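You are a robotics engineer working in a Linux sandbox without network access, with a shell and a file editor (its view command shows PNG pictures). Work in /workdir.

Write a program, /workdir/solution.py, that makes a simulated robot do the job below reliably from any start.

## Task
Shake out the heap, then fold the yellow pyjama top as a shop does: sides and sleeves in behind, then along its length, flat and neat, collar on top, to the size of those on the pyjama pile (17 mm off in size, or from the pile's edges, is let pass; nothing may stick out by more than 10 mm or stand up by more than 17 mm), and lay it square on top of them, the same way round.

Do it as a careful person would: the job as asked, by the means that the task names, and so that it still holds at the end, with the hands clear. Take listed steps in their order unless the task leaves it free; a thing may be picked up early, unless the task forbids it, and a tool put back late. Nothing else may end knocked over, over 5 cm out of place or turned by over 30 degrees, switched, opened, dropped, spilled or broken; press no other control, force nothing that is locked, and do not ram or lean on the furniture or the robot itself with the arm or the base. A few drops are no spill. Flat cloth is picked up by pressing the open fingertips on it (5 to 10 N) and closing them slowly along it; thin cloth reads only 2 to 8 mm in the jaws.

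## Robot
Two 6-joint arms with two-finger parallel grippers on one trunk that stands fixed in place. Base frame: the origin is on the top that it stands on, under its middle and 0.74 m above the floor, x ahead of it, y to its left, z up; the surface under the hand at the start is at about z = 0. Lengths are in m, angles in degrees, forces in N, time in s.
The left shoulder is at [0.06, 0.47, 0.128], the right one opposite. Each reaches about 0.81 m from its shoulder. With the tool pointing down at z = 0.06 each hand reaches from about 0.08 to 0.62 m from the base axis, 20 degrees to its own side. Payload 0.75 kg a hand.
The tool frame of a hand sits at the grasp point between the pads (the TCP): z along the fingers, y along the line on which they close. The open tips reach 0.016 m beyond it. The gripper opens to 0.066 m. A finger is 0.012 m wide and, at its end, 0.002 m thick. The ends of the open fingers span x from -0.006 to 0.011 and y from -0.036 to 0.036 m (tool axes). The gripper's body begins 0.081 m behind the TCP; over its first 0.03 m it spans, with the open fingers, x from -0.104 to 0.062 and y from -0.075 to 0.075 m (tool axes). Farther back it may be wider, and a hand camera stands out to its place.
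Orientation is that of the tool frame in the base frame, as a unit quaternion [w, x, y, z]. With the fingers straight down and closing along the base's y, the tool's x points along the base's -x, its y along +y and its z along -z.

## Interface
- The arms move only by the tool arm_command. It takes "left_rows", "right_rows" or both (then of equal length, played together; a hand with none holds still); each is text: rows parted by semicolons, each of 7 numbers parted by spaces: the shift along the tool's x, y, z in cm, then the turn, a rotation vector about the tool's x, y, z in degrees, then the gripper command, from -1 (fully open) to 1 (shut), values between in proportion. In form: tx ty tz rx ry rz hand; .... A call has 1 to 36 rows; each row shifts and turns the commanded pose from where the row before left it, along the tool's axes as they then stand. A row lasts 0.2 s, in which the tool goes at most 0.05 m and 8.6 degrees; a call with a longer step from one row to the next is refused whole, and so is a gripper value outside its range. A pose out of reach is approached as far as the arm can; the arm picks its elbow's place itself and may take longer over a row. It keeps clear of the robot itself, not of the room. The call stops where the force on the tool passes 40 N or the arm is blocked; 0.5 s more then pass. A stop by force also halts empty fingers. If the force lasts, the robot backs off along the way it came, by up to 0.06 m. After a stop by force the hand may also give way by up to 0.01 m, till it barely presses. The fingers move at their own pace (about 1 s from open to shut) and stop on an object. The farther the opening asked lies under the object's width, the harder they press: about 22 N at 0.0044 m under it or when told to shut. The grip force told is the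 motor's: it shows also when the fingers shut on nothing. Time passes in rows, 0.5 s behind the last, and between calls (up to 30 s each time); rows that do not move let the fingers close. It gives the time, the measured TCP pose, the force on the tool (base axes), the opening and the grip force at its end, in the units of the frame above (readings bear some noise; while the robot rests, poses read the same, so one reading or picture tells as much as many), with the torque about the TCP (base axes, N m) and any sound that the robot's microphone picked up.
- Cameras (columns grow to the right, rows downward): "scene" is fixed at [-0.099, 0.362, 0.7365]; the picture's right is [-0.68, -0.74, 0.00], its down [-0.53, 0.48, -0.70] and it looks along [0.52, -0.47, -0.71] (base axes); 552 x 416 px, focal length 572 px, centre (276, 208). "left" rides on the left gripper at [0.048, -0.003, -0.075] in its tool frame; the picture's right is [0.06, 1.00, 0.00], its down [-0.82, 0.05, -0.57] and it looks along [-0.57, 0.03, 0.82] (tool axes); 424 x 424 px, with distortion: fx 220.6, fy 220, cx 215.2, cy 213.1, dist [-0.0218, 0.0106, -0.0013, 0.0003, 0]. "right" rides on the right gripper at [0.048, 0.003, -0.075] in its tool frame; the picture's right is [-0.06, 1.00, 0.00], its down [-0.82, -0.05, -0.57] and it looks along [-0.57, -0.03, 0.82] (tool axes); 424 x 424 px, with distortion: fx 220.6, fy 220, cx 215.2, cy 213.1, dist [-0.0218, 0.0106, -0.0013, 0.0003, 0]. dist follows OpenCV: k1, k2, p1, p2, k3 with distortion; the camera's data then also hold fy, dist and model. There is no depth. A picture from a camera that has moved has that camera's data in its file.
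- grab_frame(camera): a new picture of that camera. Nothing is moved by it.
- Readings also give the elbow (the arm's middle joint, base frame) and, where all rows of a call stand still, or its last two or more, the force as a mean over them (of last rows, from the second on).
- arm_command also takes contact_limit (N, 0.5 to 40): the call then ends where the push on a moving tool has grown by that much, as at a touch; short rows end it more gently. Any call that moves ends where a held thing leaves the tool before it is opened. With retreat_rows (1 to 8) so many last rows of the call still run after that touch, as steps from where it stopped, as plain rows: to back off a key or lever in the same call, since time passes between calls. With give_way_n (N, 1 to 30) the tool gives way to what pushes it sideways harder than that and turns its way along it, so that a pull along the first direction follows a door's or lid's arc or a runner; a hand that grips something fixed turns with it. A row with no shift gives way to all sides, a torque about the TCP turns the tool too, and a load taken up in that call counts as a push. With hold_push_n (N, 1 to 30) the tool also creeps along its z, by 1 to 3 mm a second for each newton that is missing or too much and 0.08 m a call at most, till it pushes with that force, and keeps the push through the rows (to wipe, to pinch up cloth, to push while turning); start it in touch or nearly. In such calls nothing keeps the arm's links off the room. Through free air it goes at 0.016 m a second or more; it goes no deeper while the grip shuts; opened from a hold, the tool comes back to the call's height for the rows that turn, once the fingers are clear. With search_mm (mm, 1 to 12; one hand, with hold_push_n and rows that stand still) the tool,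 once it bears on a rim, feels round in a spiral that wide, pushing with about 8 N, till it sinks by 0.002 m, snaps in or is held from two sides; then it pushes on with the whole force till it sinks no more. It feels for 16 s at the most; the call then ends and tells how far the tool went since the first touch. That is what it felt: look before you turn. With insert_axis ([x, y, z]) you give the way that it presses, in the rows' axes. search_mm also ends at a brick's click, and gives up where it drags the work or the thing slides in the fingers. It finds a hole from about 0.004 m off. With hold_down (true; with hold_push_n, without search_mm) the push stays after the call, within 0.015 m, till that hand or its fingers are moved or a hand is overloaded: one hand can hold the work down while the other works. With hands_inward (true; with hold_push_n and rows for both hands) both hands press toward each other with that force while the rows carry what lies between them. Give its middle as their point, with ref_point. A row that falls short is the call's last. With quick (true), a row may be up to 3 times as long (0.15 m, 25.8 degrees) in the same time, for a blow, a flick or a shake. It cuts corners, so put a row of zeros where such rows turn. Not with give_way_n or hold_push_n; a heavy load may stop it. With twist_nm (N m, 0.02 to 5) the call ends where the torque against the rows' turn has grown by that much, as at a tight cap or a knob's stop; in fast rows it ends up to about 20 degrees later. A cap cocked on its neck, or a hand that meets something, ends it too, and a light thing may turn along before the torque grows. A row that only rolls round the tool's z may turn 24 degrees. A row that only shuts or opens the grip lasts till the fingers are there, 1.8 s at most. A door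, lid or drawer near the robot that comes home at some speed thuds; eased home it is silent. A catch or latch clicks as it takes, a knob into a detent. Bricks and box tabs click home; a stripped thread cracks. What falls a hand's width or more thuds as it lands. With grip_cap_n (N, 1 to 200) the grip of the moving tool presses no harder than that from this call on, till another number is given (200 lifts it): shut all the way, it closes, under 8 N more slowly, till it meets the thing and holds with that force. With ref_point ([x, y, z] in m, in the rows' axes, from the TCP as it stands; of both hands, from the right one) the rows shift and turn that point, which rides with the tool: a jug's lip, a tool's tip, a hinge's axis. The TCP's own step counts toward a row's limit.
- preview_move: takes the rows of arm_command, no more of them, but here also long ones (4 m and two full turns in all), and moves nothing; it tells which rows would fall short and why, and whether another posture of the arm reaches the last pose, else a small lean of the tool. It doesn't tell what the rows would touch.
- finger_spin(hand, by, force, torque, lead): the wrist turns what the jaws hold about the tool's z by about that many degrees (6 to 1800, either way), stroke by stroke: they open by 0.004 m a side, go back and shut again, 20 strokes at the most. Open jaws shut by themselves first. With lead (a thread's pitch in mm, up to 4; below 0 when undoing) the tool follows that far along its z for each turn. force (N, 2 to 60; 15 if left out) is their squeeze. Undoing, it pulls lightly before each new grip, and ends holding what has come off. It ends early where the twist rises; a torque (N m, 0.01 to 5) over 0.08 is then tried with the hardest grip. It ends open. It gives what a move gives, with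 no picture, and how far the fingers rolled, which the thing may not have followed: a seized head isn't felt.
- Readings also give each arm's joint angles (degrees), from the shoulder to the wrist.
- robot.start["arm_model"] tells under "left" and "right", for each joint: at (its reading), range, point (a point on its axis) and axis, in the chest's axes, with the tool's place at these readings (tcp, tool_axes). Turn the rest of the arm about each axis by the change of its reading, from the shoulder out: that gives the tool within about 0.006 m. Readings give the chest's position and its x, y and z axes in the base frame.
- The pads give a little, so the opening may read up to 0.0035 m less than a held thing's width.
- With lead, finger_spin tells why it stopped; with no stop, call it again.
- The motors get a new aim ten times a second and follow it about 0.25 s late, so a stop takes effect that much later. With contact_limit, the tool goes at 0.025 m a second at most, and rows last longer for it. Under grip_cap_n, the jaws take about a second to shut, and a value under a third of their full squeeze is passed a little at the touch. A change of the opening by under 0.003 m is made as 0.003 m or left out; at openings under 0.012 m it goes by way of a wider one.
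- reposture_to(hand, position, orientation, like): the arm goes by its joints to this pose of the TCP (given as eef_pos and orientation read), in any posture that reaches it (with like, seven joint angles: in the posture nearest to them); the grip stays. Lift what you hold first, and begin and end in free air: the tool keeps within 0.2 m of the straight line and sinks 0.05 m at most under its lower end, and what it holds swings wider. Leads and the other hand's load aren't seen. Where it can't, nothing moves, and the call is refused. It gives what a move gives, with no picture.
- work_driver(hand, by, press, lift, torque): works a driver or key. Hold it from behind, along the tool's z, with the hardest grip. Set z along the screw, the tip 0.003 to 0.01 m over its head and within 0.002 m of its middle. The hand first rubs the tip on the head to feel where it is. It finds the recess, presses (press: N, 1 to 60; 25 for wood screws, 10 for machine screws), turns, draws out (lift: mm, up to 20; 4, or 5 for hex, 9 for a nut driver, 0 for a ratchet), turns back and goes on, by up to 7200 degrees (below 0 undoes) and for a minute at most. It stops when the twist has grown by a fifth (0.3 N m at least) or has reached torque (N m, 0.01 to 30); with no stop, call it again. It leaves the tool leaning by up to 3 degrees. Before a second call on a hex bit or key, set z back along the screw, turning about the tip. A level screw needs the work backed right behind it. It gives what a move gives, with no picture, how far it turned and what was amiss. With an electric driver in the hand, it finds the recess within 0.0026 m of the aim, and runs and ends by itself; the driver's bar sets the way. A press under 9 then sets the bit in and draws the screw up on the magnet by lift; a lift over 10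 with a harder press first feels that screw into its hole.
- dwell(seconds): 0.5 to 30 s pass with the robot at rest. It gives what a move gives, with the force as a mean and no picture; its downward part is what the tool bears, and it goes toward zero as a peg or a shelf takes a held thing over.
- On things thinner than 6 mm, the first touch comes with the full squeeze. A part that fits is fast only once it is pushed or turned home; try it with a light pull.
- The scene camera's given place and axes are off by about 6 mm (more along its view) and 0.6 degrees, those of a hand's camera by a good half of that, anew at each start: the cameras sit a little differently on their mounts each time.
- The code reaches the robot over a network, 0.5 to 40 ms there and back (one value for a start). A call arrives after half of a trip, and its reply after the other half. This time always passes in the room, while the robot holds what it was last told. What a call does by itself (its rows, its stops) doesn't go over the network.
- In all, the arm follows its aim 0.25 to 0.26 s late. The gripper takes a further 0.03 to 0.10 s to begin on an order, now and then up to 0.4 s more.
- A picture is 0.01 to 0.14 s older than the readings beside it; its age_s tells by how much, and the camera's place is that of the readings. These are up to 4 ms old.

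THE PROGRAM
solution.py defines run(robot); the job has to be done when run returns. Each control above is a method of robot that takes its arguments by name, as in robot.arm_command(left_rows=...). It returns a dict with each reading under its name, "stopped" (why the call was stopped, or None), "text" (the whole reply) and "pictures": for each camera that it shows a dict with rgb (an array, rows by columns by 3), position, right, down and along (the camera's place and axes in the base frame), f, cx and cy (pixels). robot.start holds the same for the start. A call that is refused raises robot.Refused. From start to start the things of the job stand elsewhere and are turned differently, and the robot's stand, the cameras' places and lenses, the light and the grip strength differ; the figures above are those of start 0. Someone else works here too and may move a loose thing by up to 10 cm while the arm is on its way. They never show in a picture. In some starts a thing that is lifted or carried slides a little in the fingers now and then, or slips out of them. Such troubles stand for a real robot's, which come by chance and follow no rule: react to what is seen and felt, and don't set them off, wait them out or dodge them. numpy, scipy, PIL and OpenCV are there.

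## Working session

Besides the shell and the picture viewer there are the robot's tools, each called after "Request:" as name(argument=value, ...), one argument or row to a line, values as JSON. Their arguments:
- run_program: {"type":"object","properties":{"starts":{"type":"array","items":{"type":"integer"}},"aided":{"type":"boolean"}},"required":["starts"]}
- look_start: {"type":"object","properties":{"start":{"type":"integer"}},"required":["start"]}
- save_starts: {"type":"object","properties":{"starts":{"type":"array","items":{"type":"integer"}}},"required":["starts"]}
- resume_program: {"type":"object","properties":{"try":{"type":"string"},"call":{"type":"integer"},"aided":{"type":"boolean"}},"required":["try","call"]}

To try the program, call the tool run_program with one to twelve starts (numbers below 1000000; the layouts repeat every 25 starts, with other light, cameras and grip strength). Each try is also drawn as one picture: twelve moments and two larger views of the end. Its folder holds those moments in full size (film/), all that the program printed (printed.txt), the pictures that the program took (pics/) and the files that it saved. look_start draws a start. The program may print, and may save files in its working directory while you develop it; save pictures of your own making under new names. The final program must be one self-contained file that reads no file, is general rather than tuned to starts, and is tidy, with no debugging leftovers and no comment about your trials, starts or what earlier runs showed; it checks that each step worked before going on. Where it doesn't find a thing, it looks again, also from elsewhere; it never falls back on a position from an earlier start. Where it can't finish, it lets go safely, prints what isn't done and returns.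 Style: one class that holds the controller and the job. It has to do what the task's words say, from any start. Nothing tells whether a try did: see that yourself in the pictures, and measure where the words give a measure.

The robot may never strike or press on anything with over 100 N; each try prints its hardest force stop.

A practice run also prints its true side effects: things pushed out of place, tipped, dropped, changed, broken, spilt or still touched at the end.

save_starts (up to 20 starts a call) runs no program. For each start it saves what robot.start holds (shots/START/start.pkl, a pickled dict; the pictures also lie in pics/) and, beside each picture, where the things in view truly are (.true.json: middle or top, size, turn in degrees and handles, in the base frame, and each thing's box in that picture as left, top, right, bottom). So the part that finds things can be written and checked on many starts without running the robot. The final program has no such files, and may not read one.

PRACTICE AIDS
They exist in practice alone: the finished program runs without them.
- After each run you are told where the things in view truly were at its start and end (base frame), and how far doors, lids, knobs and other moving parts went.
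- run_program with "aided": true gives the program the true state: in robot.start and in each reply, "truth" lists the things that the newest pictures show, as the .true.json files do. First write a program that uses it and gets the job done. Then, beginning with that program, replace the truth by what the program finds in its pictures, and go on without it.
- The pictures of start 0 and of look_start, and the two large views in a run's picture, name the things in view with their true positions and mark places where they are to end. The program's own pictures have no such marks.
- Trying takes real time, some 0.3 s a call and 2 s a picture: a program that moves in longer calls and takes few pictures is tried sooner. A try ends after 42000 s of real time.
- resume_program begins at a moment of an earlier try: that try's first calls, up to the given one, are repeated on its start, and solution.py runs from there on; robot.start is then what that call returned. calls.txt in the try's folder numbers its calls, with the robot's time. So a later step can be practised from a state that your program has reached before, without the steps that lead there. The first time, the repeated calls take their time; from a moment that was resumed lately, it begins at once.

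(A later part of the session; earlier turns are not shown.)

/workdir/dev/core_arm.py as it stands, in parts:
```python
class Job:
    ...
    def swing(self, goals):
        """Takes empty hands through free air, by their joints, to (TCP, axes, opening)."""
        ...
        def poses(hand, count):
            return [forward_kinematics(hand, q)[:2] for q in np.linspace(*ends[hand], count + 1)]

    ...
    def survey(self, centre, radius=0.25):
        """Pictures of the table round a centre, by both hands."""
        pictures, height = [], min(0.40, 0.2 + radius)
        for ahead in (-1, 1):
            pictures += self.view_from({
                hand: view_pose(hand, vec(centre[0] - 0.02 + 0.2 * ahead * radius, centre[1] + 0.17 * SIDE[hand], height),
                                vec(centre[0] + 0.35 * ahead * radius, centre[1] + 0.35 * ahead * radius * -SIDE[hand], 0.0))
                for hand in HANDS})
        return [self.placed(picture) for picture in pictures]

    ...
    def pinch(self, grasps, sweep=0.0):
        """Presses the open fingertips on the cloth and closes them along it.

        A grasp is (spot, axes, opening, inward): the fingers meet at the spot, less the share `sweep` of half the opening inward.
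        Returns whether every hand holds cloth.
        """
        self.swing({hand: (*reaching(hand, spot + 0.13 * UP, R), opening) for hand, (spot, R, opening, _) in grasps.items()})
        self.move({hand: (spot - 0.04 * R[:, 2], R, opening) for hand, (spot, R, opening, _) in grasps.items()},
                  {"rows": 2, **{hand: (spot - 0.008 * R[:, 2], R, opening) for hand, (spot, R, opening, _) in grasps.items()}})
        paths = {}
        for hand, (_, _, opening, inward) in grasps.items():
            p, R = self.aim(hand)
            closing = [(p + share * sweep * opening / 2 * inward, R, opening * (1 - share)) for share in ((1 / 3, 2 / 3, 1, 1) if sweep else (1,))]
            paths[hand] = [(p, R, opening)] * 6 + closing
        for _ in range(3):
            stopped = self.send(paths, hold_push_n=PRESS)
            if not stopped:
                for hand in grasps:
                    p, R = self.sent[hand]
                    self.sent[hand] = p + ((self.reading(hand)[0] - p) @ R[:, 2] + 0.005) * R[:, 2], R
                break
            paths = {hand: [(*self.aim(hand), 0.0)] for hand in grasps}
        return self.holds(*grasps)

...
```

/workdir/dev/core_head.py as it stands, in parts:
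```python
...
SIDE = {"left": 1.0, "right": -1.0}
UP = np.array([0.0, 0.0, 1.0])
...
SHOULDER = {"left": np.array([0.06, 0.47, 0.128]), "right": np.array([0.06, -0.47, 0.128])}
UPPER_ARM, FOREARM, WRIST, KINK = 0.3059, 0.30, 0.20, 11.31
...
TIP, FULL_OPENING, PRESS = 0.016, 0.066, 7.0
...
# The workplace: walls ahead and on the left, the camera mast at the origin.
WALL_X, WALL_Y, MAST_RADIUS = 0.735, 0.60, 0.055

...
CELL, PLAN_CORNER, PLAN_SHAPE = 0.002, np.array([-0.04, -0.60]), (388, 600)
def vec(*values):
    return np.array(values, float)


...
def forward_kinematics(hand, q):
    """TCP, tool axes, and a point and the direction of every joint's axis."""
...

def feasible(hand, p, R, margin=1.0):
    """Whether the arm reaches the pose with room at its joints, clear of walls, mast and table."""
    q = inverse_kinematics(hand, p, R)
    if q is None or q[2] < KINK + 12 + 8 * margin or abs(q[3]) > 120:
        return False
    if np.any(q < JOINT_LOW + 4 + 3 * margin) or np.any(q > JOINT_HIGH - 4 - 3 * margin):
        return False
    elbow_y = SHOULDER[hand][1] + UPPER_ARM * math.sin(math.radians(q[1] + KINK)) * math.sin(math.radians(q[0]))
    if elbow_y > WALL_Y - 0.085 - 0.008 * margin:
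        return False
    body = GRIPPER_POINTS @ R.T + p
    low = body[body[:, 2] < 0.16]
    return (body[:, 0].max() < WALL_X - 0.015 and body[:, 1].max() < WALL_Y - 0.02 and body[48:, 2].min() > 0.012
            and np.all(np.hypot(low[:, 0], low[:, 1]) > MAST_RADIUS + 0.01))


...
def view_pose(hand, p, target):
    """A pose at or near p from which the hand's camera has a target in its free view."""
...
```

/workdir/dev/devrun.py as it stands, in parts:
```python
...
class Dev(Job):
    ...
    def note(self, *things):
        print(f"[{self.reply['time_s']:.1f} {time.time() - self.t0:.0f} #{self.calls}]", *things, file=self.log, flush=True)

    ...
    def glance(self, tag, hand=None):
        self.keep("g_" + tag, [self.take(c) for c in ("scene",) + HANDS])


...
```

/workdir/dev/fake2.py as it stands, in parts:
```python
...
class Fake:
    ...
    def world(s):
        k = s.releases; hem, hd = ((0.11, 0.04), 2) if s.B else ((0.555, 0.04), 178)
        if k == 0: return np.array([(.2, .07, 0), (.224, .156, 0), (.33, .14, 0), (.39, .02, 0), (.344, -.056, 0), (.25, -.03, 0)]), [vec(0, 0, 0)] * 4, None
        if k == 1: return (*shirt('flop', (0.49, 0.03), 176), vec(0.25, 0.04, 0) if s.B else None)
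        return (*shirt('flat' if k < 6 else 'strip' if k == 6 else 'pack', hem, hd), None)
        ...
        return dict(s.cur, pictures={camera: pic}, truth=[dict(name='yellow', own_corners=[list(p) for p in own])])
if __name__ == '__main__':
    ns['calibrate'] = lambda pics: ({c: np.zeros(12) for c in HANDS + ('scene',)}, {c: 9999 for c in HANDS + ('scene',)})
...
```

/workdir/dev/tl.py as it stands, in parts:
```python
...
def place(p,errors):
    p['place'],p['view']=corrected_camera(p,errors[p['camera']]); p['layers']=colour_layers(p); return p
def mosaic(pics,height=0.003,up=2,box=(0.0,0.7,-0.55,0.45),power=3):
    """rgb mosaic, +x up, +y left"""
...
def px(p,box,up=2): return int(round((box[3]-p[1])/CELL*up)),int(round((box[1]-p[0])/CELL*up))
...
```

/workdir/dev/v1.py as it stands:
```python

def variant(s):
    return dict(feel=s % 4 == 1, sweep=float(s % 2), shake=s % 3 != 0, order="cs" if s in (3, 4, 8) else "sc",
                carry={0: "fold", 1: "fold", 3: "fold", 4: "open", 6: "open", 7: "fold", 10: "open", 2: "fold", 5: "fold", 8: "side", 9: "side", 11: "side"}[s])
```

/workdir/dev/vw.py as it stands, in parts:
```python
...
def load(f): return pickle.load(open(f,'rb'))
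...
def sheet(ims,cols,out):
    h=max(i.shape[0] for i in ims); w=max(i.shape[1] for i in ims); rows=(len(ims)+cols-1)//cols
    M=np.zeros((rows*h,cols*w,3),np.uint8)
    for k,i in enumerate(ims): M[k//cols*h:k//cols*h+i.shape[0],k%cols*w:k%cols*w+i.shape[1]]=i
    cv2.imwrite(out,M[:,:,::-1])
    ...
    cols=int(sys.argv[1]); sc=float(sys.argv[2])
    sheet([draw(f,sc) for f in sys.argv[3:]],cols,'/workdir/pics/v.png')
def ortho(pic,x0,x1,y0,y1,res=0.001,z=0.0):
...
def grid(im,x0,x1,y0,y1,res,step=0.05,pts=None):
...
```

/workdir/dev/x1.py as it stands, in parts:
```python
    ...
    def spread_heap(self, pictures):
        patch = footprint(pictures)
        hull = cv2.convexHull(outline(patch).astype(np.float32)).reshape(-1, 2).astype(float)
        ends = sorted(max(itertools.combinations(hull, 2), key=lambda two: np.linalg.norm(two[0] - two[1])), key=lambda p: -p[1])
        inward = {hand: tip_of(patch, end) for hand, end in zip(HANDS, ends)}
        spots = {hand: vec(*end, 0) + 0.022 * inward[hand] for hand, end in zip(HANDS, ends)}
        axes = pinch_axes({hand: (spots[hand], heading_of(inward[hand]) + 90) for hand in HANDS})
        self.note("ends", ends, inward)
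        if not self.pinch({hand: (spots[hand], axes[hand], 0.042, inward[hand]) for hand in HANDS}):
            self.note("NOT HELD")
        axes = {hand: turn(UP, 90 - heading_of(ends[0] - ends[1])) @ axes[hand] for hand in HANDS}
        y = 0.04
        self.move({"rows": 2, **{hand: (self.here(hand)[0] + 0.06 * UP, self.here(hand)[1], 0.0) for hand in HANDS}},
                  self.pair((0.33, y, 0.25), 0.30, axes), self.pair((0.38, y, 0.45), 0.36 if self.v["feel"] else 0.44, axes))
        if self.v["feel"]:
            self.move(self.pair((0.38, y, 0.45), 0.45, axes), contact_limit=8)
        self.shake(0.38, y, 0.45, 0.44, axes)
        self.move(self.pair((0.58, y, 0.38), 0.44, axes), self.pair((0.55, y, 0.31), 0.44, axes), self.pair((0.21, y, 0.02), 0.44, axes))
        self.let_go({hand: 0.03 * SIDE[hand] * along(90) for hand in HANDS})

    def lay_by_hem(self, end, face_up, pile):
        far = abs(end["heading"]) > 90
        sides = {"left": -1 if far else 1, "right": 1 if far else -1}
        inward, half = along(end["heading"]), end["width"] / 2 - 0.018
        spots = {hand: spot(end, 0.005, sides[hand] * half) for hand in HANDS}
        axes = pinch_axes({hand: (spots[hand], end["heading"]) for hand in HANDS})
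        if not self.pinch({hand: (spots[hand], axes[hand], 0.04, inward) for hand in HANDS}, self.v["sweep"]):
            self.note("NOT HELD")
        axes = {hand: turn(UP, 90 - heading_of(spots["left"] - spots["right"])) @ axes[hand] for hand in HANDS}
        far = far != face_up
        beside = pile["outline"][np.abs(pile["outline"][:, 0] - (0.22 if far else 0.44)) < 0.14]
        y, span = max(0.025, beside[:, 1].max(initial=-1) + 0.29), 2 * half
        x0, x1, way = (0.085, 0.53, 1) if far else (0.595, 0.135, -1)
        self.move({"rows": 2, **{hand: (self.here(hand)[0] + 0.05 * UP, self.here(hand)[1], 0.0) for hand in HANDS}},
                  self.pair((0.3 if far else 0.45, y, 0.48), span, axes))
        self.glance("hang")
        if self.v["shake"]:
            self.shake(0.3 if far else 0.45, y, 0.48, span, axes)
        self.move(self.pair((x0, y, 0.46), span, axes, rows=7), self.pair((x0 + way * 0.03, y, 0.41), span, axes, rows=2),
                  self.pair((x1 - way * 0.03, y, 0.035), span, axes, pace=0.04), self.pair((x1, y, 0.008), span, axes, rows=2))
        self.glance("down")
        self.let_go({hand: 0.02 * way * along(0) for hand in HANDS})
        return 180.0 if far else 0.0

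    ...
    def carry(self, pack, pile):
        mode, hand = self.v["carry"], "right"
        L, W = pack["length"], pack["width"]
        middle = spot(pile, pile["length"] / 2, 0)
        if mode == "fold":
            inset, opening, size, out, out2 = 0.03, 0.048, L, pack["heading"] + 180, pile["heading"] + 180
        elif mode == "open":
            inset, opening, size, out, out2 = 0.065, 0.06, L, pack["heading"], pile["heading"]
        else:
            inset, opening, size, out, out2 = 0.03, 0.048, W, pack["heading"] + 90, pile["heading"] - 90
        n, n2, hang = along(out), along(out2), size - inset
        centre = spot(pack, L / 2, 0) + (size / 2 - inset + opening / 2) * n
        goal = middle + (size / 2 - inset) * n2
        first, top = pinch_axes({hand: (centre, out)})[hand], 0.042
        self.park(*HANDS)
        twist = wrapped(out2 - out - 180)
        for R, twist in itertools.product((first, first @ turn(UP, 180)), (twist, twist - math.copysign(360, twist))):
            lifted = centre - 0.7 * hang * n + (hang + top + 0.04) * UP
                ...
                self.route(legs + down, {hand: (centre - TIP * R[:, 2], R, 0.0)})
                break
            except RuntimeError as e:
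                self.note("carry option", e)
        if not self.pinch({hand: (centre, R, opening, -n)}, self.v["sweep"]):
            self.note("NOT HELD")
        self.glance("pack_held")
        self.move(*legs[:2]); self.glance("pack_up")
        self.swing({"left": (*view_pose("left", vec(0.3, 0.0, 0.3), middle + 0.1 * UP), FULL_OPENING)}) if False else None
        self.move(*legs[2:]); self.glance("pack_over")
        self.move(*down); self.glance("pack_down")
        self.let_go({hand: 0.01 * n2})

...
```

```bash
cd /workdir; python3 - <<'E'
s=open('dev/core_arm.py').read()
s=s.replace("(spot - 0.008 * R[:, 2], R, opening)","(spot - 0.003 * R[:, 2], R, opening)")
s=s.replace("return [forward_kinematics(hand, q)[:2] for q in np.linspace(*ends[hand], count + 1)]","return [forward_kinematics(hand, off_the_wall(hand, q))[:2] for q in np.linspace(*ends[hand], count + 1)]")
s=s.replace("vec(centre[0] - 0.02 + 0.2 * ahead * radius, centre[1] + 0.17 * SIDE[hand], height)","vec(centre[0] - 0.02 + 0.3 * ahead * radius, centre[1] + 0.17 * SIDE[hand], height)")
open('dev/core_arm.py','w').write(s)
s=open('dev/core_head.py').read()
s=s.replace('''    elbow_y = SHOULDER[hand][1] + UPPER_ARM * math.sin(math.radians(q[1] + KINK)) * math.sin(math.radians(q[0]))
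    if elbow_y > WALL_Y - 0.085 - 0.008 * margin:
''','''    if elbow_y(hand, q) > ELBOW_LIMIT - 0.008 * margin:
''')
s=s.replace('''def feasible(''','''def elbow_y(hand, q):
    return SHOULDER[hand][1] + UPPER_ARM * math.sin(math.radians(q[1] + KINK)) * math.sin(math.radians(q[0]))


def off_the_wall(hand, q):
    """Joint angles with the upper arm brought forward until the elbow clears the wall."""
    while elbow_y(hand, q) > ELBOW_LIMIT and q[1] < -KINK:
        q = q + (0, 1, -1, 0, 0, 0)
    return q


def feasible(''')
s=s.replace("WALL_X, WALL_Y, MAST_RADIUS = 0.735, 0.60, 0.055","WALL_X, WALL_Y, ELBOW_LIMIT, MAST_RADIUS = 0.735, 0.60, 0.515, 0.055")
open('dev/core_head.py','w').write(s)
s=open('dev/x1.py').read()
s=s.replace('self.note("NOT HELD")','self.glance("missed"); raise RuntimeError("NOT HELD")')
s=s.replace("(0.595, 0.135, -1)","(0.61, 0.16, -1)").replace("        self.swing({\"left\": (*view_pose(\"left\", vec(0.3, 0.0, 0.3), middle + 0.1 * UP), FULL_OPENING)}) if False else None\n","")
open('dev/x1.py','w').write(s)
E
sed -i 's/((0.11, 0.04), 2)/((0.135, 0.04), 2)/' dev/fake2.py
cat > dev/mk <<'E'
#!/bin/bash
cd /workdir/dev; cat core_head.py core_cam.py core_see.py core_arm.py "$@" > ../solution.py
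E
chmod +x dev/mk; dev/mk x1.py devrun.py v1.py; python3 dev/fake2.py 0 1 2 3 4 5 6 7 8 9 10 11; grep -h -B3 -A8 "Traceback\|option" /tmp/fk*/log.txt | cut -c1-200 | head -40
```

```text
0 real 3
sim time 199 releases 8
1 real 4
sim time 207 releases 8
2 real 3
sim time 205 releases 8
3 real 4
sim time 204 releases 8
4 real 4
sim time 199 releases 8
5 real 4
sim time 210 releases 8
6 real 4
sim time 199 releases 8
7 real 4
sim time 205 releases 8
failed the cloth lies where the hands cannot pinch it
8 real 3
sim time 177 releases 7
failed the cloth lies where the hands cannot pinch it
9 real 3
sim time 179 releases 7
10 real 4
sim time 200 releases 8
failed the cloth lies where the hands cannot pinch it
11 real 3
sim time 180 releases 7
[179.6 3 #189]    3  l [0.472 0.213 0.316] e[-0.  0.  0.] F[-0.2, -0.6, -0.2] g0.066 r [ 0.457 -0.122  0.315] e[ 0. -0. -0.] F[0.2, 0.2, -0.6] g0.066 
[179.6 3 #191] KEEP 23 pack {'own_corners': [[0.1447559378999113, 0.1904321165034019, 0.0], [0.15522578691066158, -0.10938513160232685, 0.0], [0.4635299388217359, -0.19867986780997363, 0.0], [0.446080
[179.6 3 #191] pack {'middle': array([0.3396, 0.0471, 0.    ]), 'heading': 1.9458157635199314, 'width': 0.19729663620337998, 'fit': 0.9998959, 'length': 0.22175818457892751}
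[179.6 3 #191] Traceback (most recent call last):
  File "<string>", line 898, in run
  File "<string>", line 843, in work
  File "<string>", line 794, in carry
  File "<string>", line 184, in pinch_axes
RuntimeError: the cloth lies where the hands cannot pinch it

--
[177.0 3 #189]    3  l [0.472 0.213 0.316] e[-0.  0.  0.] F[0.9, -0.5, 0.0] g0.066 r [ 0.457 -0.122  0.315] e[ 0.  0. -0.] F[0.9, -0.1, 0.4] g0.066 
[177.0 3 #191] KEEP 23 pack {'own_corners': [[0.1447559378999113, 0.1904321165034019, 0.0], [0.15522578691066158, -0.10938513160232685, 0.0], [0.4635299388217359, -0.19867986780997363, 0.0], [0.446080
[177.0 3 #191] pack {'middle': array([0.3396, 0.0472, 0.    ]), 'heading': 1.8946706967511204, 'width': 0.19742291956083557, 'fit': 0.99981505, 'length': 0.2235287006207866}
[177.0 3 #191] Traceback (most recent call last):
  File "<string>", line 898, in run
  File "<string>", line 843, in work
  File "<string>", line 794, in carry
  File "<string>", line 184, in pinch_axes
RuntimeError: the cloth lies where the hands cannot pinch it

--
[178.8 3 #189]    3  l [0.472 0.213 0.316] e[-0. -0.  0.] F[-0.2, 0.3, 0.5] g0.066 r [ 0.457 -0.122  0.315] e[ 0. -0. -0.] F[0.6, 0.9, 0.6] g0.066 
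[178.8 3 #191] KEEP 23 pack {'own_corners': [[0.1447559378999113, 0.1904321165034019, 0.0], [0.15522578691066158, -0.10938513160232685, 0.0], [0.4635299388217359, -0.19867986780997363, 0.0], [0.446080
[178.8 3 #191] pack {'middle': array([0.3395, 0.0474, 0.    ]), 'heading': 1.8242061912745555, 'width': 0.1972905532499071, 'fit': 0.9998643, 'length': 0.2219665967577454}
[178.8 3 #191] Traceback (most recent call last):
  File "<string>", line 898, in run
  File "<string>", line 843, in work
  File "<string>", line 794, in carry
  File "<string>", line 184, in pinch_axes
RuntimeError: the cloth lies where the hands cannot pinch it
```

```bash
cd /workdir; sed -i 's/W, pack\["heading"\] + 90, pile\["heading"\] - 90/W, pack["heading"] - 90, pile["heading"] + 90/' dev/x1.py; dev/mk x1.py devrun.py v1.py; python3 dev/fake2.py 8 9 11; grep -h -A8 "Traceback\|option" /tmp/fk{8,9,11}/log.txt | cut -c1-200 | head -20
```

```text
8 real 4
sim time 204 releases 8
9 real 3
sim time 206 releases 8
11 real 3
sim time 207 releases 8
```

Request:
run_program(
  starts=[0,1,2,3,4,5,6,7,8,9,10,11],
  aided=true,
)

```text
start 0: the program ran to its end; ended at 83 s after 75 calls; force stops 0; side effects: pj top is still touched; picture: runs/009_start0/film.png
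truly, at the start (base frame, m): yellow pyjama top middle [0.288, 0.057, 0.032], its own corners (two of the hem, then the upper outer ends) [[0.209, 0.053, 0.001], [0.281, 0.062, 0.001], [0.337, -0.041, 0.001], [0.233, 0.134, 0.001]], the middle of its top edge [0.372, 0.035, 0.005], 20% lying open; folded pyjama top middle [0.374, -0.37, 0.031], turned -88.0 degrees; folded pyjama top middle [0.384, -0.365, 0.01], turned -91.0 degrees
truly, at the end (base frame, m): yellow pyjama top middle [0.374, 0.061, 0.376], its own corners (two of the hem, then the upper outer ends) [[0.334, 0.187, 0.189], [0.362, -0.087, 0.194], [0.366, -0.177, 0.446], [0.373, 0.257, 0.455]], the middle of its top edge [0.415, 0.054, 0.357], 23% lying open
failed the right hand cannot reach [ 0.21 -0.19  0.03]
0 real 311

start 1: the program ran to its end; ended at 147 s after 125 calls; force stops 0; side effects: none; picture: runs/009_start1/film.png
truly, at the start (base frame, m): yellow pyjama top middle [0.288, 0.057, 0.032], its own corners (two of the hem, then the upper outer ends) [[0.209, 0.053, 0.001], [0.281, 0.062, 0.001], [0.337, -0.041, 0.001], [0.233, 0.134, 0.001]], the middle of its top edge [0.372, 0.035, 0.005], 20% lying open; folded pyjama top middle [0.317, -0.428, 0.031], turned -75.0 degrees; folded pyjama top middle [0.326, -0.415, 0.01], turned -77.0 degrees
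truly, at the end (base frame, m): yellow pyjama top middle [0.275, 0.021, 0.008], its own corners (two of the hem, then the upper outer ends) [[0.512, 0.127, 0.004], [0.414, -0.166, 0.027], [0.197, 0.038, 0.024], [0.207, 0.148, 0.001]], the middle of its top edge [0.086, -0.022, 0.002], 66% lying open; folded pyjama top middle [0.326, -0.415, 0.01], turned -77.0 degrees; folded pyjama top middle [0.317, -0.428, 0.031], turned -75.0 degrees
failed NOT HELD
1 real 649

start 2: the program ran to its end; ended at 137 s after 124 calls; force stops 0; side effects: none; picture: runs/009_start2/film.png
truly, at the start (base frame, m): yellow pyjama top middle [0.282, 0.039, 0.032], its own corners (two of the hem, then the upper outer ends) [[0.361, 0.044, 0.001], [0.289, 0.035, 0.001], [0.233, 0.137, 0.001], [0.337, -0.038, 0.001]], the middle of its top edge [0.198, 0.061, 0.005], 20% lying open; folded pyjama top middle [0.385, -0.43, 0.031], turned -69.0 degrees; folded pyjama top middle [0.393, -0.422, 0.01], turned -71.0 degrees
truly, at the end (base frame, m): yellow pyjama top middle [0.381, 0.012, 0.007], its own corners (two of the hem, then the upper outer ends) [[0.151, -0.083, 0.024], [0.196, 0.188, 0.016], [0.474, -0.003, 0.011], [0.505, -0.122, 0.022]], the middle of its top edge [0.578, 0.033, 0.003], 72% lying open; folded pyjama top middle [0.385, -0.43, 0.031], turned -69.0 degrees; folded pyjama top middle [0.393, -0.422, 0.01], turned -71.0 degrees
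failed NOT HELD
2 real 577

start 3: the program ran to its end; ended at 157 s after 143 calls; force stops 0; side effects: none; picture: runs/009_start3/film.png
truly, at the start (base frame, m): yellow pyjama top middle [0.288, 0.057, 0.032], its own corners (two of the hem, then the upper outer ends) [[0.209, 0.053, 0.001], [0.281, 0.062, 0.001], [0.337, -0.041, 0.001], [0.233, 0.134, 0.001]], the middle of its top edge [0.372, 0.035, 0.005], 20% lying open; folded pyjama top middle [0.266, -0.358, 0.031], turned -59.0 degrees; folded pyjama top middle [0.271, -0.353, 0.01], turned -61.0 degrees
truly, at the end (base frame, m): yellow pyjama top middle [0.272, 0.037, 0.008], its own corners (two of the hem, then the upper outer ends) [[0.476, 0.163, 0.01], [0.423, -0.124, 0.01], [0.198, 0.063, 0.01], [0.168, 0.18, 0.004]], the middle of its top edge [0.081, -0.034, 0.013], 59% lying open; folded pyjama top middle [0.266, -0.358, 0.031], turned -59.0 degrees; folded pyjama top middle [0.271, -0.353, 0.01], turned -61.0 degrees
failed NOT HELD
3 real 687

start 4: the program ran to its end; ended at 81 s after 75 calls; force stops 0; side effects: pj top is still touched; picture: runs/009_start4/film.png
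truly, at the start (base frame, m): yellow pyjama top middle [0.288, 0.057, 0.032], its own corners (two of the hem, then the upper outer ends) [[0.209, 0.053, 0.001], [0.281, 0.062, 0.001], [0.337, -0.041, 0.001], [0.233, 0.134, 0.001]], the middle of its top edge [0.372, 0.035, 0.005], 20% lying open; folded pyjama top middle [0.457, -0.412, 0.031], turned -117.0 degrees; folded pyjama top middle [0.466, -0.408, 0.01], turned -119.0 degrees
truly, at the end (base frame, m): yellow pyjama top middle [0.378, 0.052, 0.378], its own corners (two of the hem, then the upper outer ends) [[0.335, 0.197, 0.194], [0.338, -0.109, 0.209], [0.374, -0.188, 0.458], [0.381, 0.256, 0.454]], the middle of its top edge [0.422, 0.04, 0.352], 26% lying open
failed the right hand cannot reach [ 0.21 -0.19  0.03]
4 real 307

start 5: the program ran to its end; ended at 139 s after 124 calls; force stops 0; side effects: none; picture: runs/009_start5/film.png
truly, at the start (base frame, m): yellow pyjama top middle [0.282, 0.039, 0.032], its own corners (two of the hem, then the upper outer ends) [[0.361, 0.043, 0.001], [0.289, 0.034, 0.001], [0.233, 0.137, 0.001], [0.337, -0.038, 0.001]], the middle of its top edge [0.198, 0.061, 0.005], 20% lying open; folded pyjama top middle [0.359, -0.411, 0.031], turned -77.0 degrees; folded pyjama top middle [0.369, -0.399, 0.01], turned -80.0 degrees
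truly, at the end (base frame, m): yellow pyjama top middle [0.392, 0.014, 0.006], its own corners (two of the hem, then the upper outer ends) [[0.166, -0.117, 0.012], [0.205, 0.188, 0.02], [0.503, 0.01, 0.017], [0.493, -0.194, 0.012]], the middle of its top edge [0.588, 0.044, 0.002], 77% lying open; folded pyjama top middle [0.359, -0.411, 0.031], turned -77.0 degrees; folded pyjama top middle [0.369, -0.399, 0.01], turned -80.0 degrees
failed NOT HELD
5 real 595

start 6: the program ran to its end; ended at 141 s after 123 calls; force stops 0; side effects: none; picture: runs/009_start6/film.png
truly, at the start (base frame, m): yellow pyjama top middle [0.288, 0.057, 0.032], its own corners (two of the hem, then the upper outer ends) [[0.209, 0.053, 0.001], [0.281, 0.062, 0.001], [0.337, -0.041, 0.001], [0.233, 0.134, 0.001]], the middle of its top edge [0.372, 0.035, 0.005], 20% lying open; folded pyjama top middle [0.373, -0.425, 0.031], turned -90.0 degrees; folded pyjama top middle [0.383, -0.422, 0.01], turned -92.0 degrees
truly, at the end (base frame, m): yellow pyjama top middle [0.397, -0.011, 0.008], its own corners (two of the hem, then the upper outer ends) [[0.231, 0.163, 0.004], [0.169, -0.108, 0.009], [0.49, -0.214, 0.013], [0.496, -0.02, 0.027]], the middle of its top edge [0.584, 0.02, 0.002], 70% lying open; folded pyjama top middle [0.373, -0.425, 0.031], turned -90.0 degrees; folded pyjama top middle [0.383, -0.422, 0.01], turned -92.0 degrees
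failed NOT HELD
6 real 625

start 7: the program ran to its end; ended at 135 s after 123 calls; force stops 0; side effects: none; picture: runs/009_start7/film.png
truly, at the start (base frame, m): yellow pyjama top middle [0.288, 0.057, 0.032], its own corners (two of the hem, then the upper outer ends) [[0.209, 0.053, 0.001], [0.281, 0.062, 0.001], [0.337, -0.041, 0.001], [0.233, 0.134, 0.001]], the middle of its top edge [0.372, 0.035, 0.005], 20% lying open; folded pyjama top middle [0.347, -0.354, 0.031], turned -61.0 degrees; folded pyjama top middle [0.353, -0.349, 0.01], turned -64.0 degrees
truly, at the end (base frame, m): yellow pyjama top middle [0.277, 0.024, 0.009], its own corners (two of the hem, then the upper outer ends) [[0.484, 0.159, 0.005], [0.436, -0.143, 0.004], [0.203, 0.045, 0.009], [0.171, 0.165, 0.008]], the middle of its top edge [0.092, -0.05, 0.016], 59% lying open; folded pyjama top middle [0.353, -0.349, 0.01], turned -64.0 degrees; folded pyjama top middle [0.347, -0.354, 0.031], turned -61.0 degrees
failed NOT HELD
7 real 594

start 8: the program ran to its end; ended at 152 s after 145 calls; force stops 0; side effects: pj top is still touched; picture: runs/009_start8/film.png
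truly, at the start (base frame, m): yellow pyjama top middle [0.282, 0.039, 0.032], its own corners (two of the hem, then the upper outer ends) [[0.361, 0.043, 0.001], [0.289, 0.034, 0.001], [0.233, 0.137, 0.001], [0.337, -0.038, 0.001]], the middle of its top edge [0.198, 0.061, 0.005], 20% lying open; folded pyjama top middle [0.44, -0.411, 0.031], turned -89.0 degrees; folded pyjama top middle [0.45, -0.408, 0.01], turned -92.0 degrees
truly, at the end (base frame, m): yellow pyjama top middle [0.384, 0.008, 0.006], its own corners (two of the hem, then the upper outer ends) [[0.159, -0.118, 0.002], [0.169, 0.077, 0.007], [0.492, 0.006, 0.023], [0.476, -0.189, 0.01]], the middle of its top edge [0.586, 0.042, 0.002], 76% lying open; folded pyjama top middle [0.45, -0.408, 0.01], turned -92.0 degrees; folded pyjama top middle [0.44, -0.411, 0.031], turned -89.0 degrees
failed NOT HELD
8 real 652

start 9: the program ran to its end; ended at 165 s after 158 calls; force stops 0; side effects: none; picture: runs/009_start9/film.png
truly, at the start (base frame, m): yellow pyjama top middle [0.282, 0.039, 0.032], its own corners (two of the hem, then the upper outer ends) [[0.361, 0.043, 0.001], [0.289, 0.034, 0.001], [0.233, 0.137, 0.001], [0.337, -0.038, 0.001]], the middle of its top edge [0.198, 0.061, 0.005], 20% lying open; folded pyjama top middle [0.285, -0.353, 0.031], turned -92.0 degrees; folded pyjama top middle [0.295, -0.352, 0.01], turned -95.0 degrees
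truly, at the end (base frame, m): yellow pyjama top middle [0.383, 0.058, 0.008], its own corners (two of the hem, then the upper outer ends) [[0.17, -0.003, 0.004], [0.166, 0.094, 0.018], [0.468, 0.062, 0.007], [0.477, 0.088, 0.027]], the middle of its top edge [0.583, 0.063, 0.002], 55% lying open; folded pyjama top middle [0.295, -0.352, 0.01], turned -95.0 degrees; folded pyjama top middle [0.285, -0.353, 0.031], turned -92.0 degrees
failed NOT HELD
9 real 723

start 10: the program ran to its end; ended at 142 s after 123 calls; force stops 0; side effects: none; picture: runs/009_start10/film.png
truly, at the start (base frame, m): yellow pyjama top middle [0.288, 0.057, 0.032], its own corners (two of the hem, then the upper outer ends) [[0.209, 0.053, 0.001], [0.281, 0.062, 0.001], [0.337, -0.041, 0.001], [0.233, 0.134, 0.001]], the middle of its top edge [0.372, 0.035, 0.005], 20% lying open; folded pyjama top middle [0.398, -0.376, 0.031], turned -75.0 degrees; folded pyjama top middle [0.407, -0.364, 0.01], turned -77.0 degrees
truly, at the end (base frame, m): yellow pyjama top middle [0.273, 0.012, 0.009], its own corners (two of the hem, then the upper outer ends) [[0.507, 0.11, 0.009], [0.386, -0.166, 0.006], [0.202, 0.045, 0.014], [0.181, 0.162, 0.014]], the middle of its top edge [0.09, -0.058, 0.012], 58% lying open; folded pyjama top middle [0.407, -0.364, 0.01], turned -77.0 degrees; folded pyjama top middle [0.398, -0.376, 0.031], turned -75.0 degrees
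failed NOT HELD
10 real 644

start 11: the program ran to its end; ended at 141 s after 124 calls; force stops 0; side effects: none; picture: runs/009_start11/film.png
truly, at the start (base frame, m): yellow pyjama top middle [0.282, 0.039, 0.032], its own corners (two of the hem, then the upper outer ends) [[0.361, 0.044, 0.001], [0.289, 0.035, 0.001], [0.233, 0.137, 0.001], [0.337, -0.038, 0.001]], the middle of its top edge [0.198, 0.061, 0.005], 20% lying open; folded pyjama top middle [0.462, -0.45, 0.031], turned -87.0 degrees; folded pyjama top middle [0.473, -0.445, 0.01], turned -90.0 degrees
truly, at the end (base frame, m): yellow pyjama top middle [0.384, 0.011, 0.006], its own corners (two of the hem, then the upper outer ends) [[0.166, -0.128, 0.017], [0.163, 0.096, 0.013], [0.487, 0.02, 0.018], [0.498, -0.196, 0.008]], the middle of its top edge [0.586, 0.043, 0.002], 77% lying open; folded pyjama top middle [0.462, -0.45, 0.031], turned -87.0 degrees; folded pyjama top middle [0.473, -0.445, 0.01], turned -90.0 degrees
failed NOT HELD
11 real 599
```

```bash
cd /workdir; cat > dev/mv.py <<'E'
"""mv.py run tags [starts] [cols] [up]: mosaics of surveys"""
exec(open('/workdir/dev/tl.py').read())
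def load_keep(f):
    d=vw.load(f)
    for p in d['pics']: place(p,d['errors'])
    return d
def mos(f,box=(0.04,0.64,-0.28,0.36),up=1.4,h=0.004,mark=True):
    d=load_keep(f); im=mosaic([p for p in d['pics'] if p['camera']!='scene'],h,up,box,power=5); t=d['truth']
    im=vw.grid(im,*box,CELL/up,0.1)
    if t and mark:
        for p,c in zip(t['own_corners']+[t['neck']],[(255,0,0),(255,0,255),(0,0,255),(0,255,255),(0,255,0)]): cv2.circle(im,px(p,box,up),3,c,1)
    cv2.putText(im,f.split('/')[-2].split('start')[1]+' '+os.path.basename(f)[:-4]+(' z%.3f'%t['top_z'] if t else ''),(40,14),0,0.5,(255,255,255),1)
    return im
def files(run,tags,starts=None):
    ds=sorted(glob.glob(f'/workdir/runs/{run}_start*'),key=lambda d:int(d.split('start')[1]))
    return [f for d in ds if not starts or d.split('start')[1] in starts for f in sorted(glob.glob(d+'/k*.pkl')) if os.path.basename(f)[5:-4] in tags]
if __name__=='__main__':
    a=sys.argv; starts=a[3].split(',') if len(a)>3 and a[3]!='all' else None
    box=eval(a[6]) if len(a)>6 else (0.04,0.64,-0.28,0.36)
    vw.sheet([mos(f,box,up=float(a[5]) if len(a)>5 else 1.4) for f in files(a[1],a[2].split(','),starts)],int(a[4]) if len(a)>4 else 4,'/workdir/pics/v.png')
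E
cat > dev/gv.py <<'E'
"""gv.py run tags starts cams cols scale: raw pictures"""
exec(open('/workdir/dev/mv.py').read().split("if __name__")[0])
a=sys.argv; ims=[]
for f in files(a[1],a[2].split(','),None if a[3]=='all' else a[3].split(',')):
    for p in vw.load(f)['pics']:
        if p['camera'][0] in a[4]:
            im=p['rgb']; im=np.clip(im*min(1.8,200/np.percentile(im,97)),0,255).astype('u1')
            if p['down'][2]>0.3 or (p['camera']!='scene' and p['down'][2]>-0.3): im=im[::-1,::-1]
            im=cv2.resize(im,None,fx=float(a[6]),fy=float(a[6]),interpolation=cv2.INTER_AREA)
            cv2.putText(im,f.split('/')[-2].split('start')[1]+' '+os.path.basename(f)[1:-4]+' '+p['camera'][0],(3,14),0,0.45,(255,255,255),1); ims.append(im)
vw.sheet(ims,int(a[5]),'/workdir/pics/v.png')
E
python3 dev/mv.py 009 lay2 all 4 1.4; grep -h "Traceback" -B4 runs/009_start*/log.txt | grep "hold_push" | cut -c1-200
```

```text
[78.1 177 #73]    7 {'hold_push_n': 7.0} l [0.236 0.132 0.005] e[ 2. -3.  2.] F[-1.4, 0.3, 6.7] g0.0042 r [ 0.344 -0.025  0.008] e[-1. 10.  5.] F[-2.8, -1.9, 9.8] g0.0048 
[146.6 648 #122]    10 {'hold_push_n': 7.0} r [ 0.527 -0.117  0.007] e[ 5. -0.  4.] F[-8.1, -8.8, 4.6] g0.0 
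[142.0 643 #120]    7 {'hold_push_n': 7.0} r [ 0.53  -0.137 -0.   ] e[ 3.  0. -3.] F[-5.6, -6.6, 4.2] g0.0 
[141.0 599 #121]    10 {'hold_push_n': 7.0} l [0.179 0.166 0.003] e[ 4.  2. -0.] F[-1.0, 5.4, 4.8] g0.0 
[137.1 576 #121]    7 {'hold_push_n': 7.0} l [0.166 0.189 0.002] e[-1.  2. -1.] F[-0.3, -2.3, 4.4] g0.0 
[156.6 686 #140]    10 {'hold_push_n': 7.0} l [0.525 0.198 0.004] e[6. 9. 1.] F[-5.2, 8.0, 5.5] g0.0 
[76.5 179 #73]    7 {'hold_push_n': 7.0} l [0.226 0.132 0.005] e[ 3. -4.  2.] F[-0.4, -0.9, 11.5] g0.004 r [ 0.332 -0.022  0.004] e[-0. 11.  1.] F[-2.0, -3.9, 10.0] g0.0048 
[139.2 594 #121]    10 {'hold_push_n': 7.0} l [0.174 0.174 0.004] e[4. 7. 1.] F[-1.1, 12.7, 13.2] g0.0 
[140.4 624 #120]    7 {'hold_push_n': 7.0} l [0.178 0.166 0.001] e[-1. -4. -2.] F[-0.1, -0.9, 0.1] g0.0 
[135.4 593 #120]    10 {'hold_push_n': 7.0} r [ 0.531 -0.093  0.008] e[-1. -5.  5.] F[-8.7, -9.6, 6.2] g0.0 
[152.4 651 #142]    7 {'hold_push_n': 7.0} r [ 0.173 -0.111  0.006] e[-1. 10.  3.] F[0.8, 0.6, 7.7] g0.0 
[164.8 722 #155]    10 {'hold_push_n': 7.0} r [ 0.169 -0.107  0.005] e[-1. -3.  2.] F[-0.3, -9.2, 6.0] g0.0 
```

View /workdir/pics/v.png

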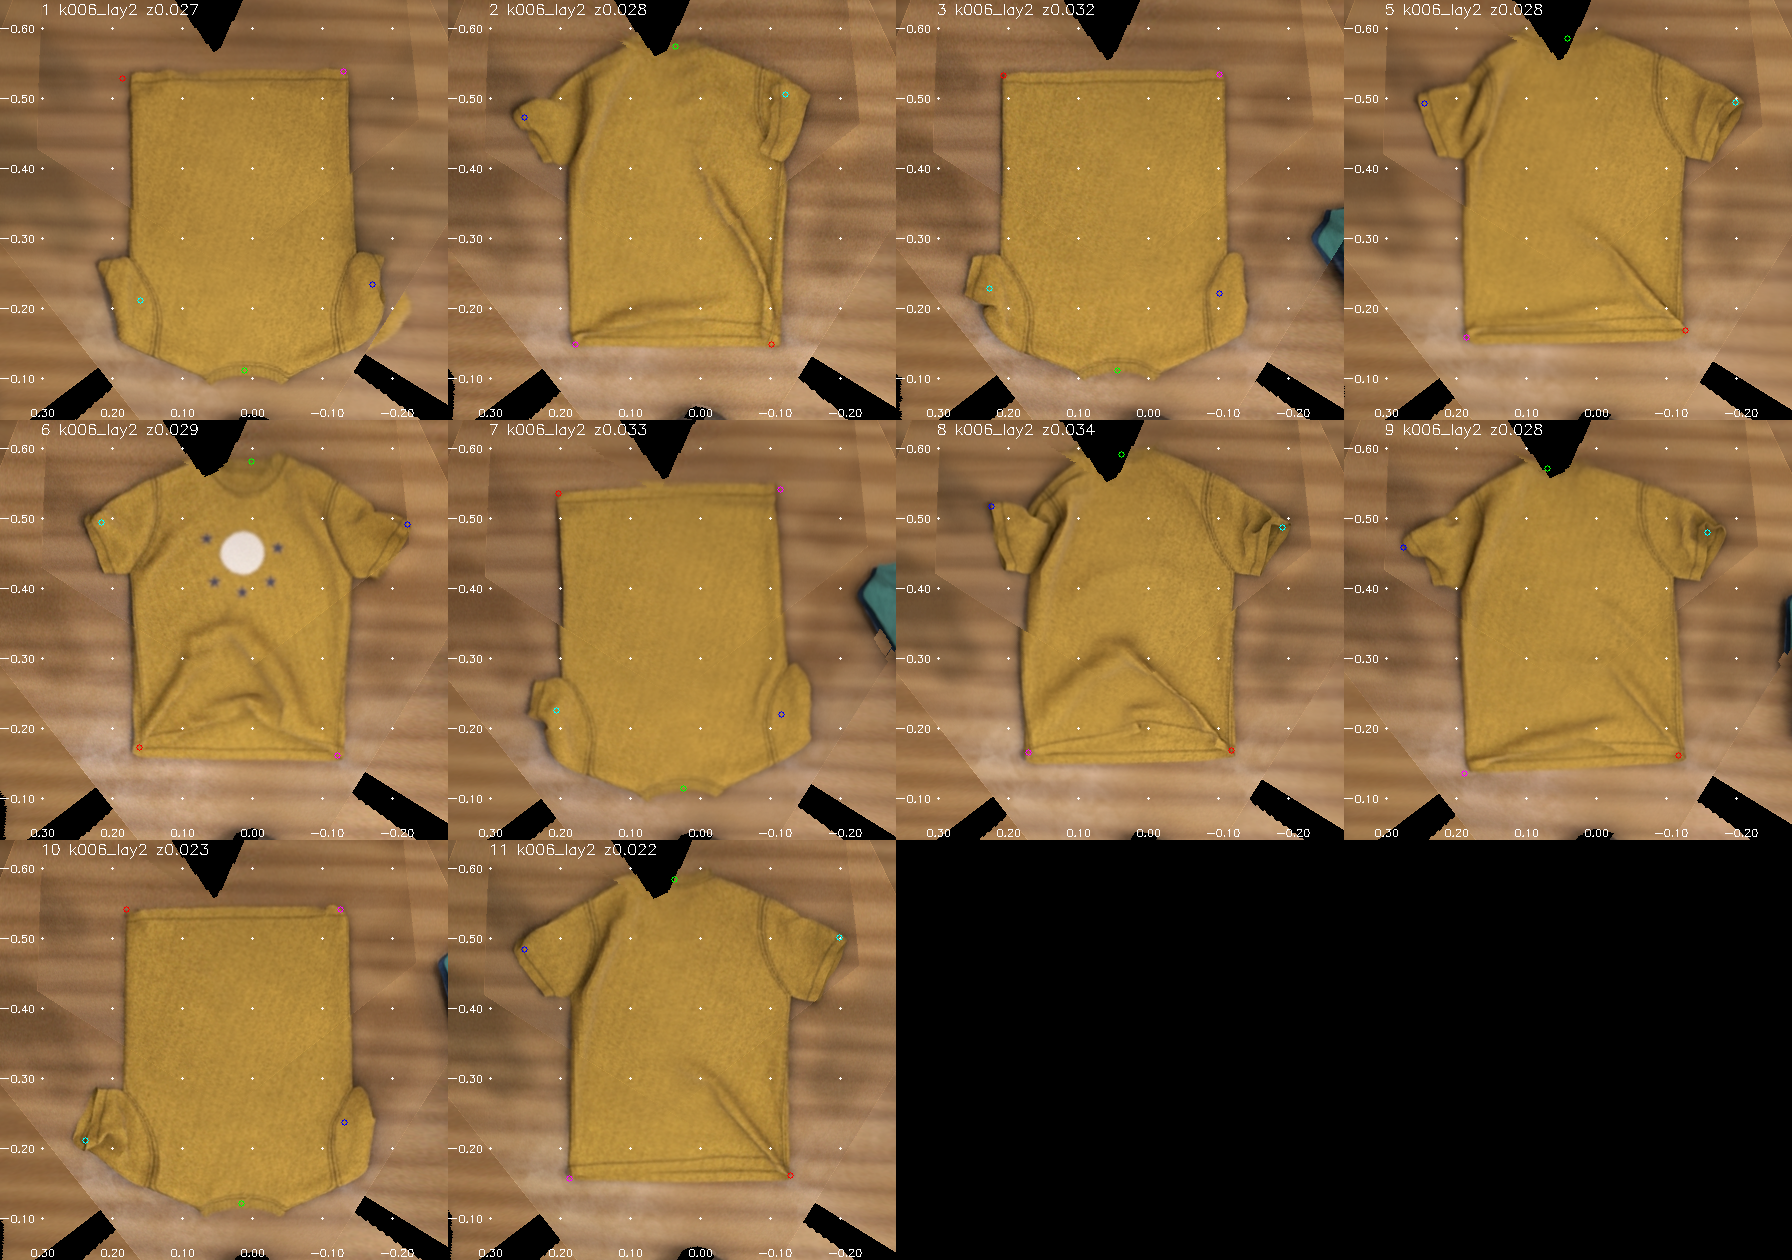

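```bash
cd /workdir; python3 dev/gv.py 009 g_hang,g_down 1,7,8,11 slr 6 0.7
```

```text
(no output)
```

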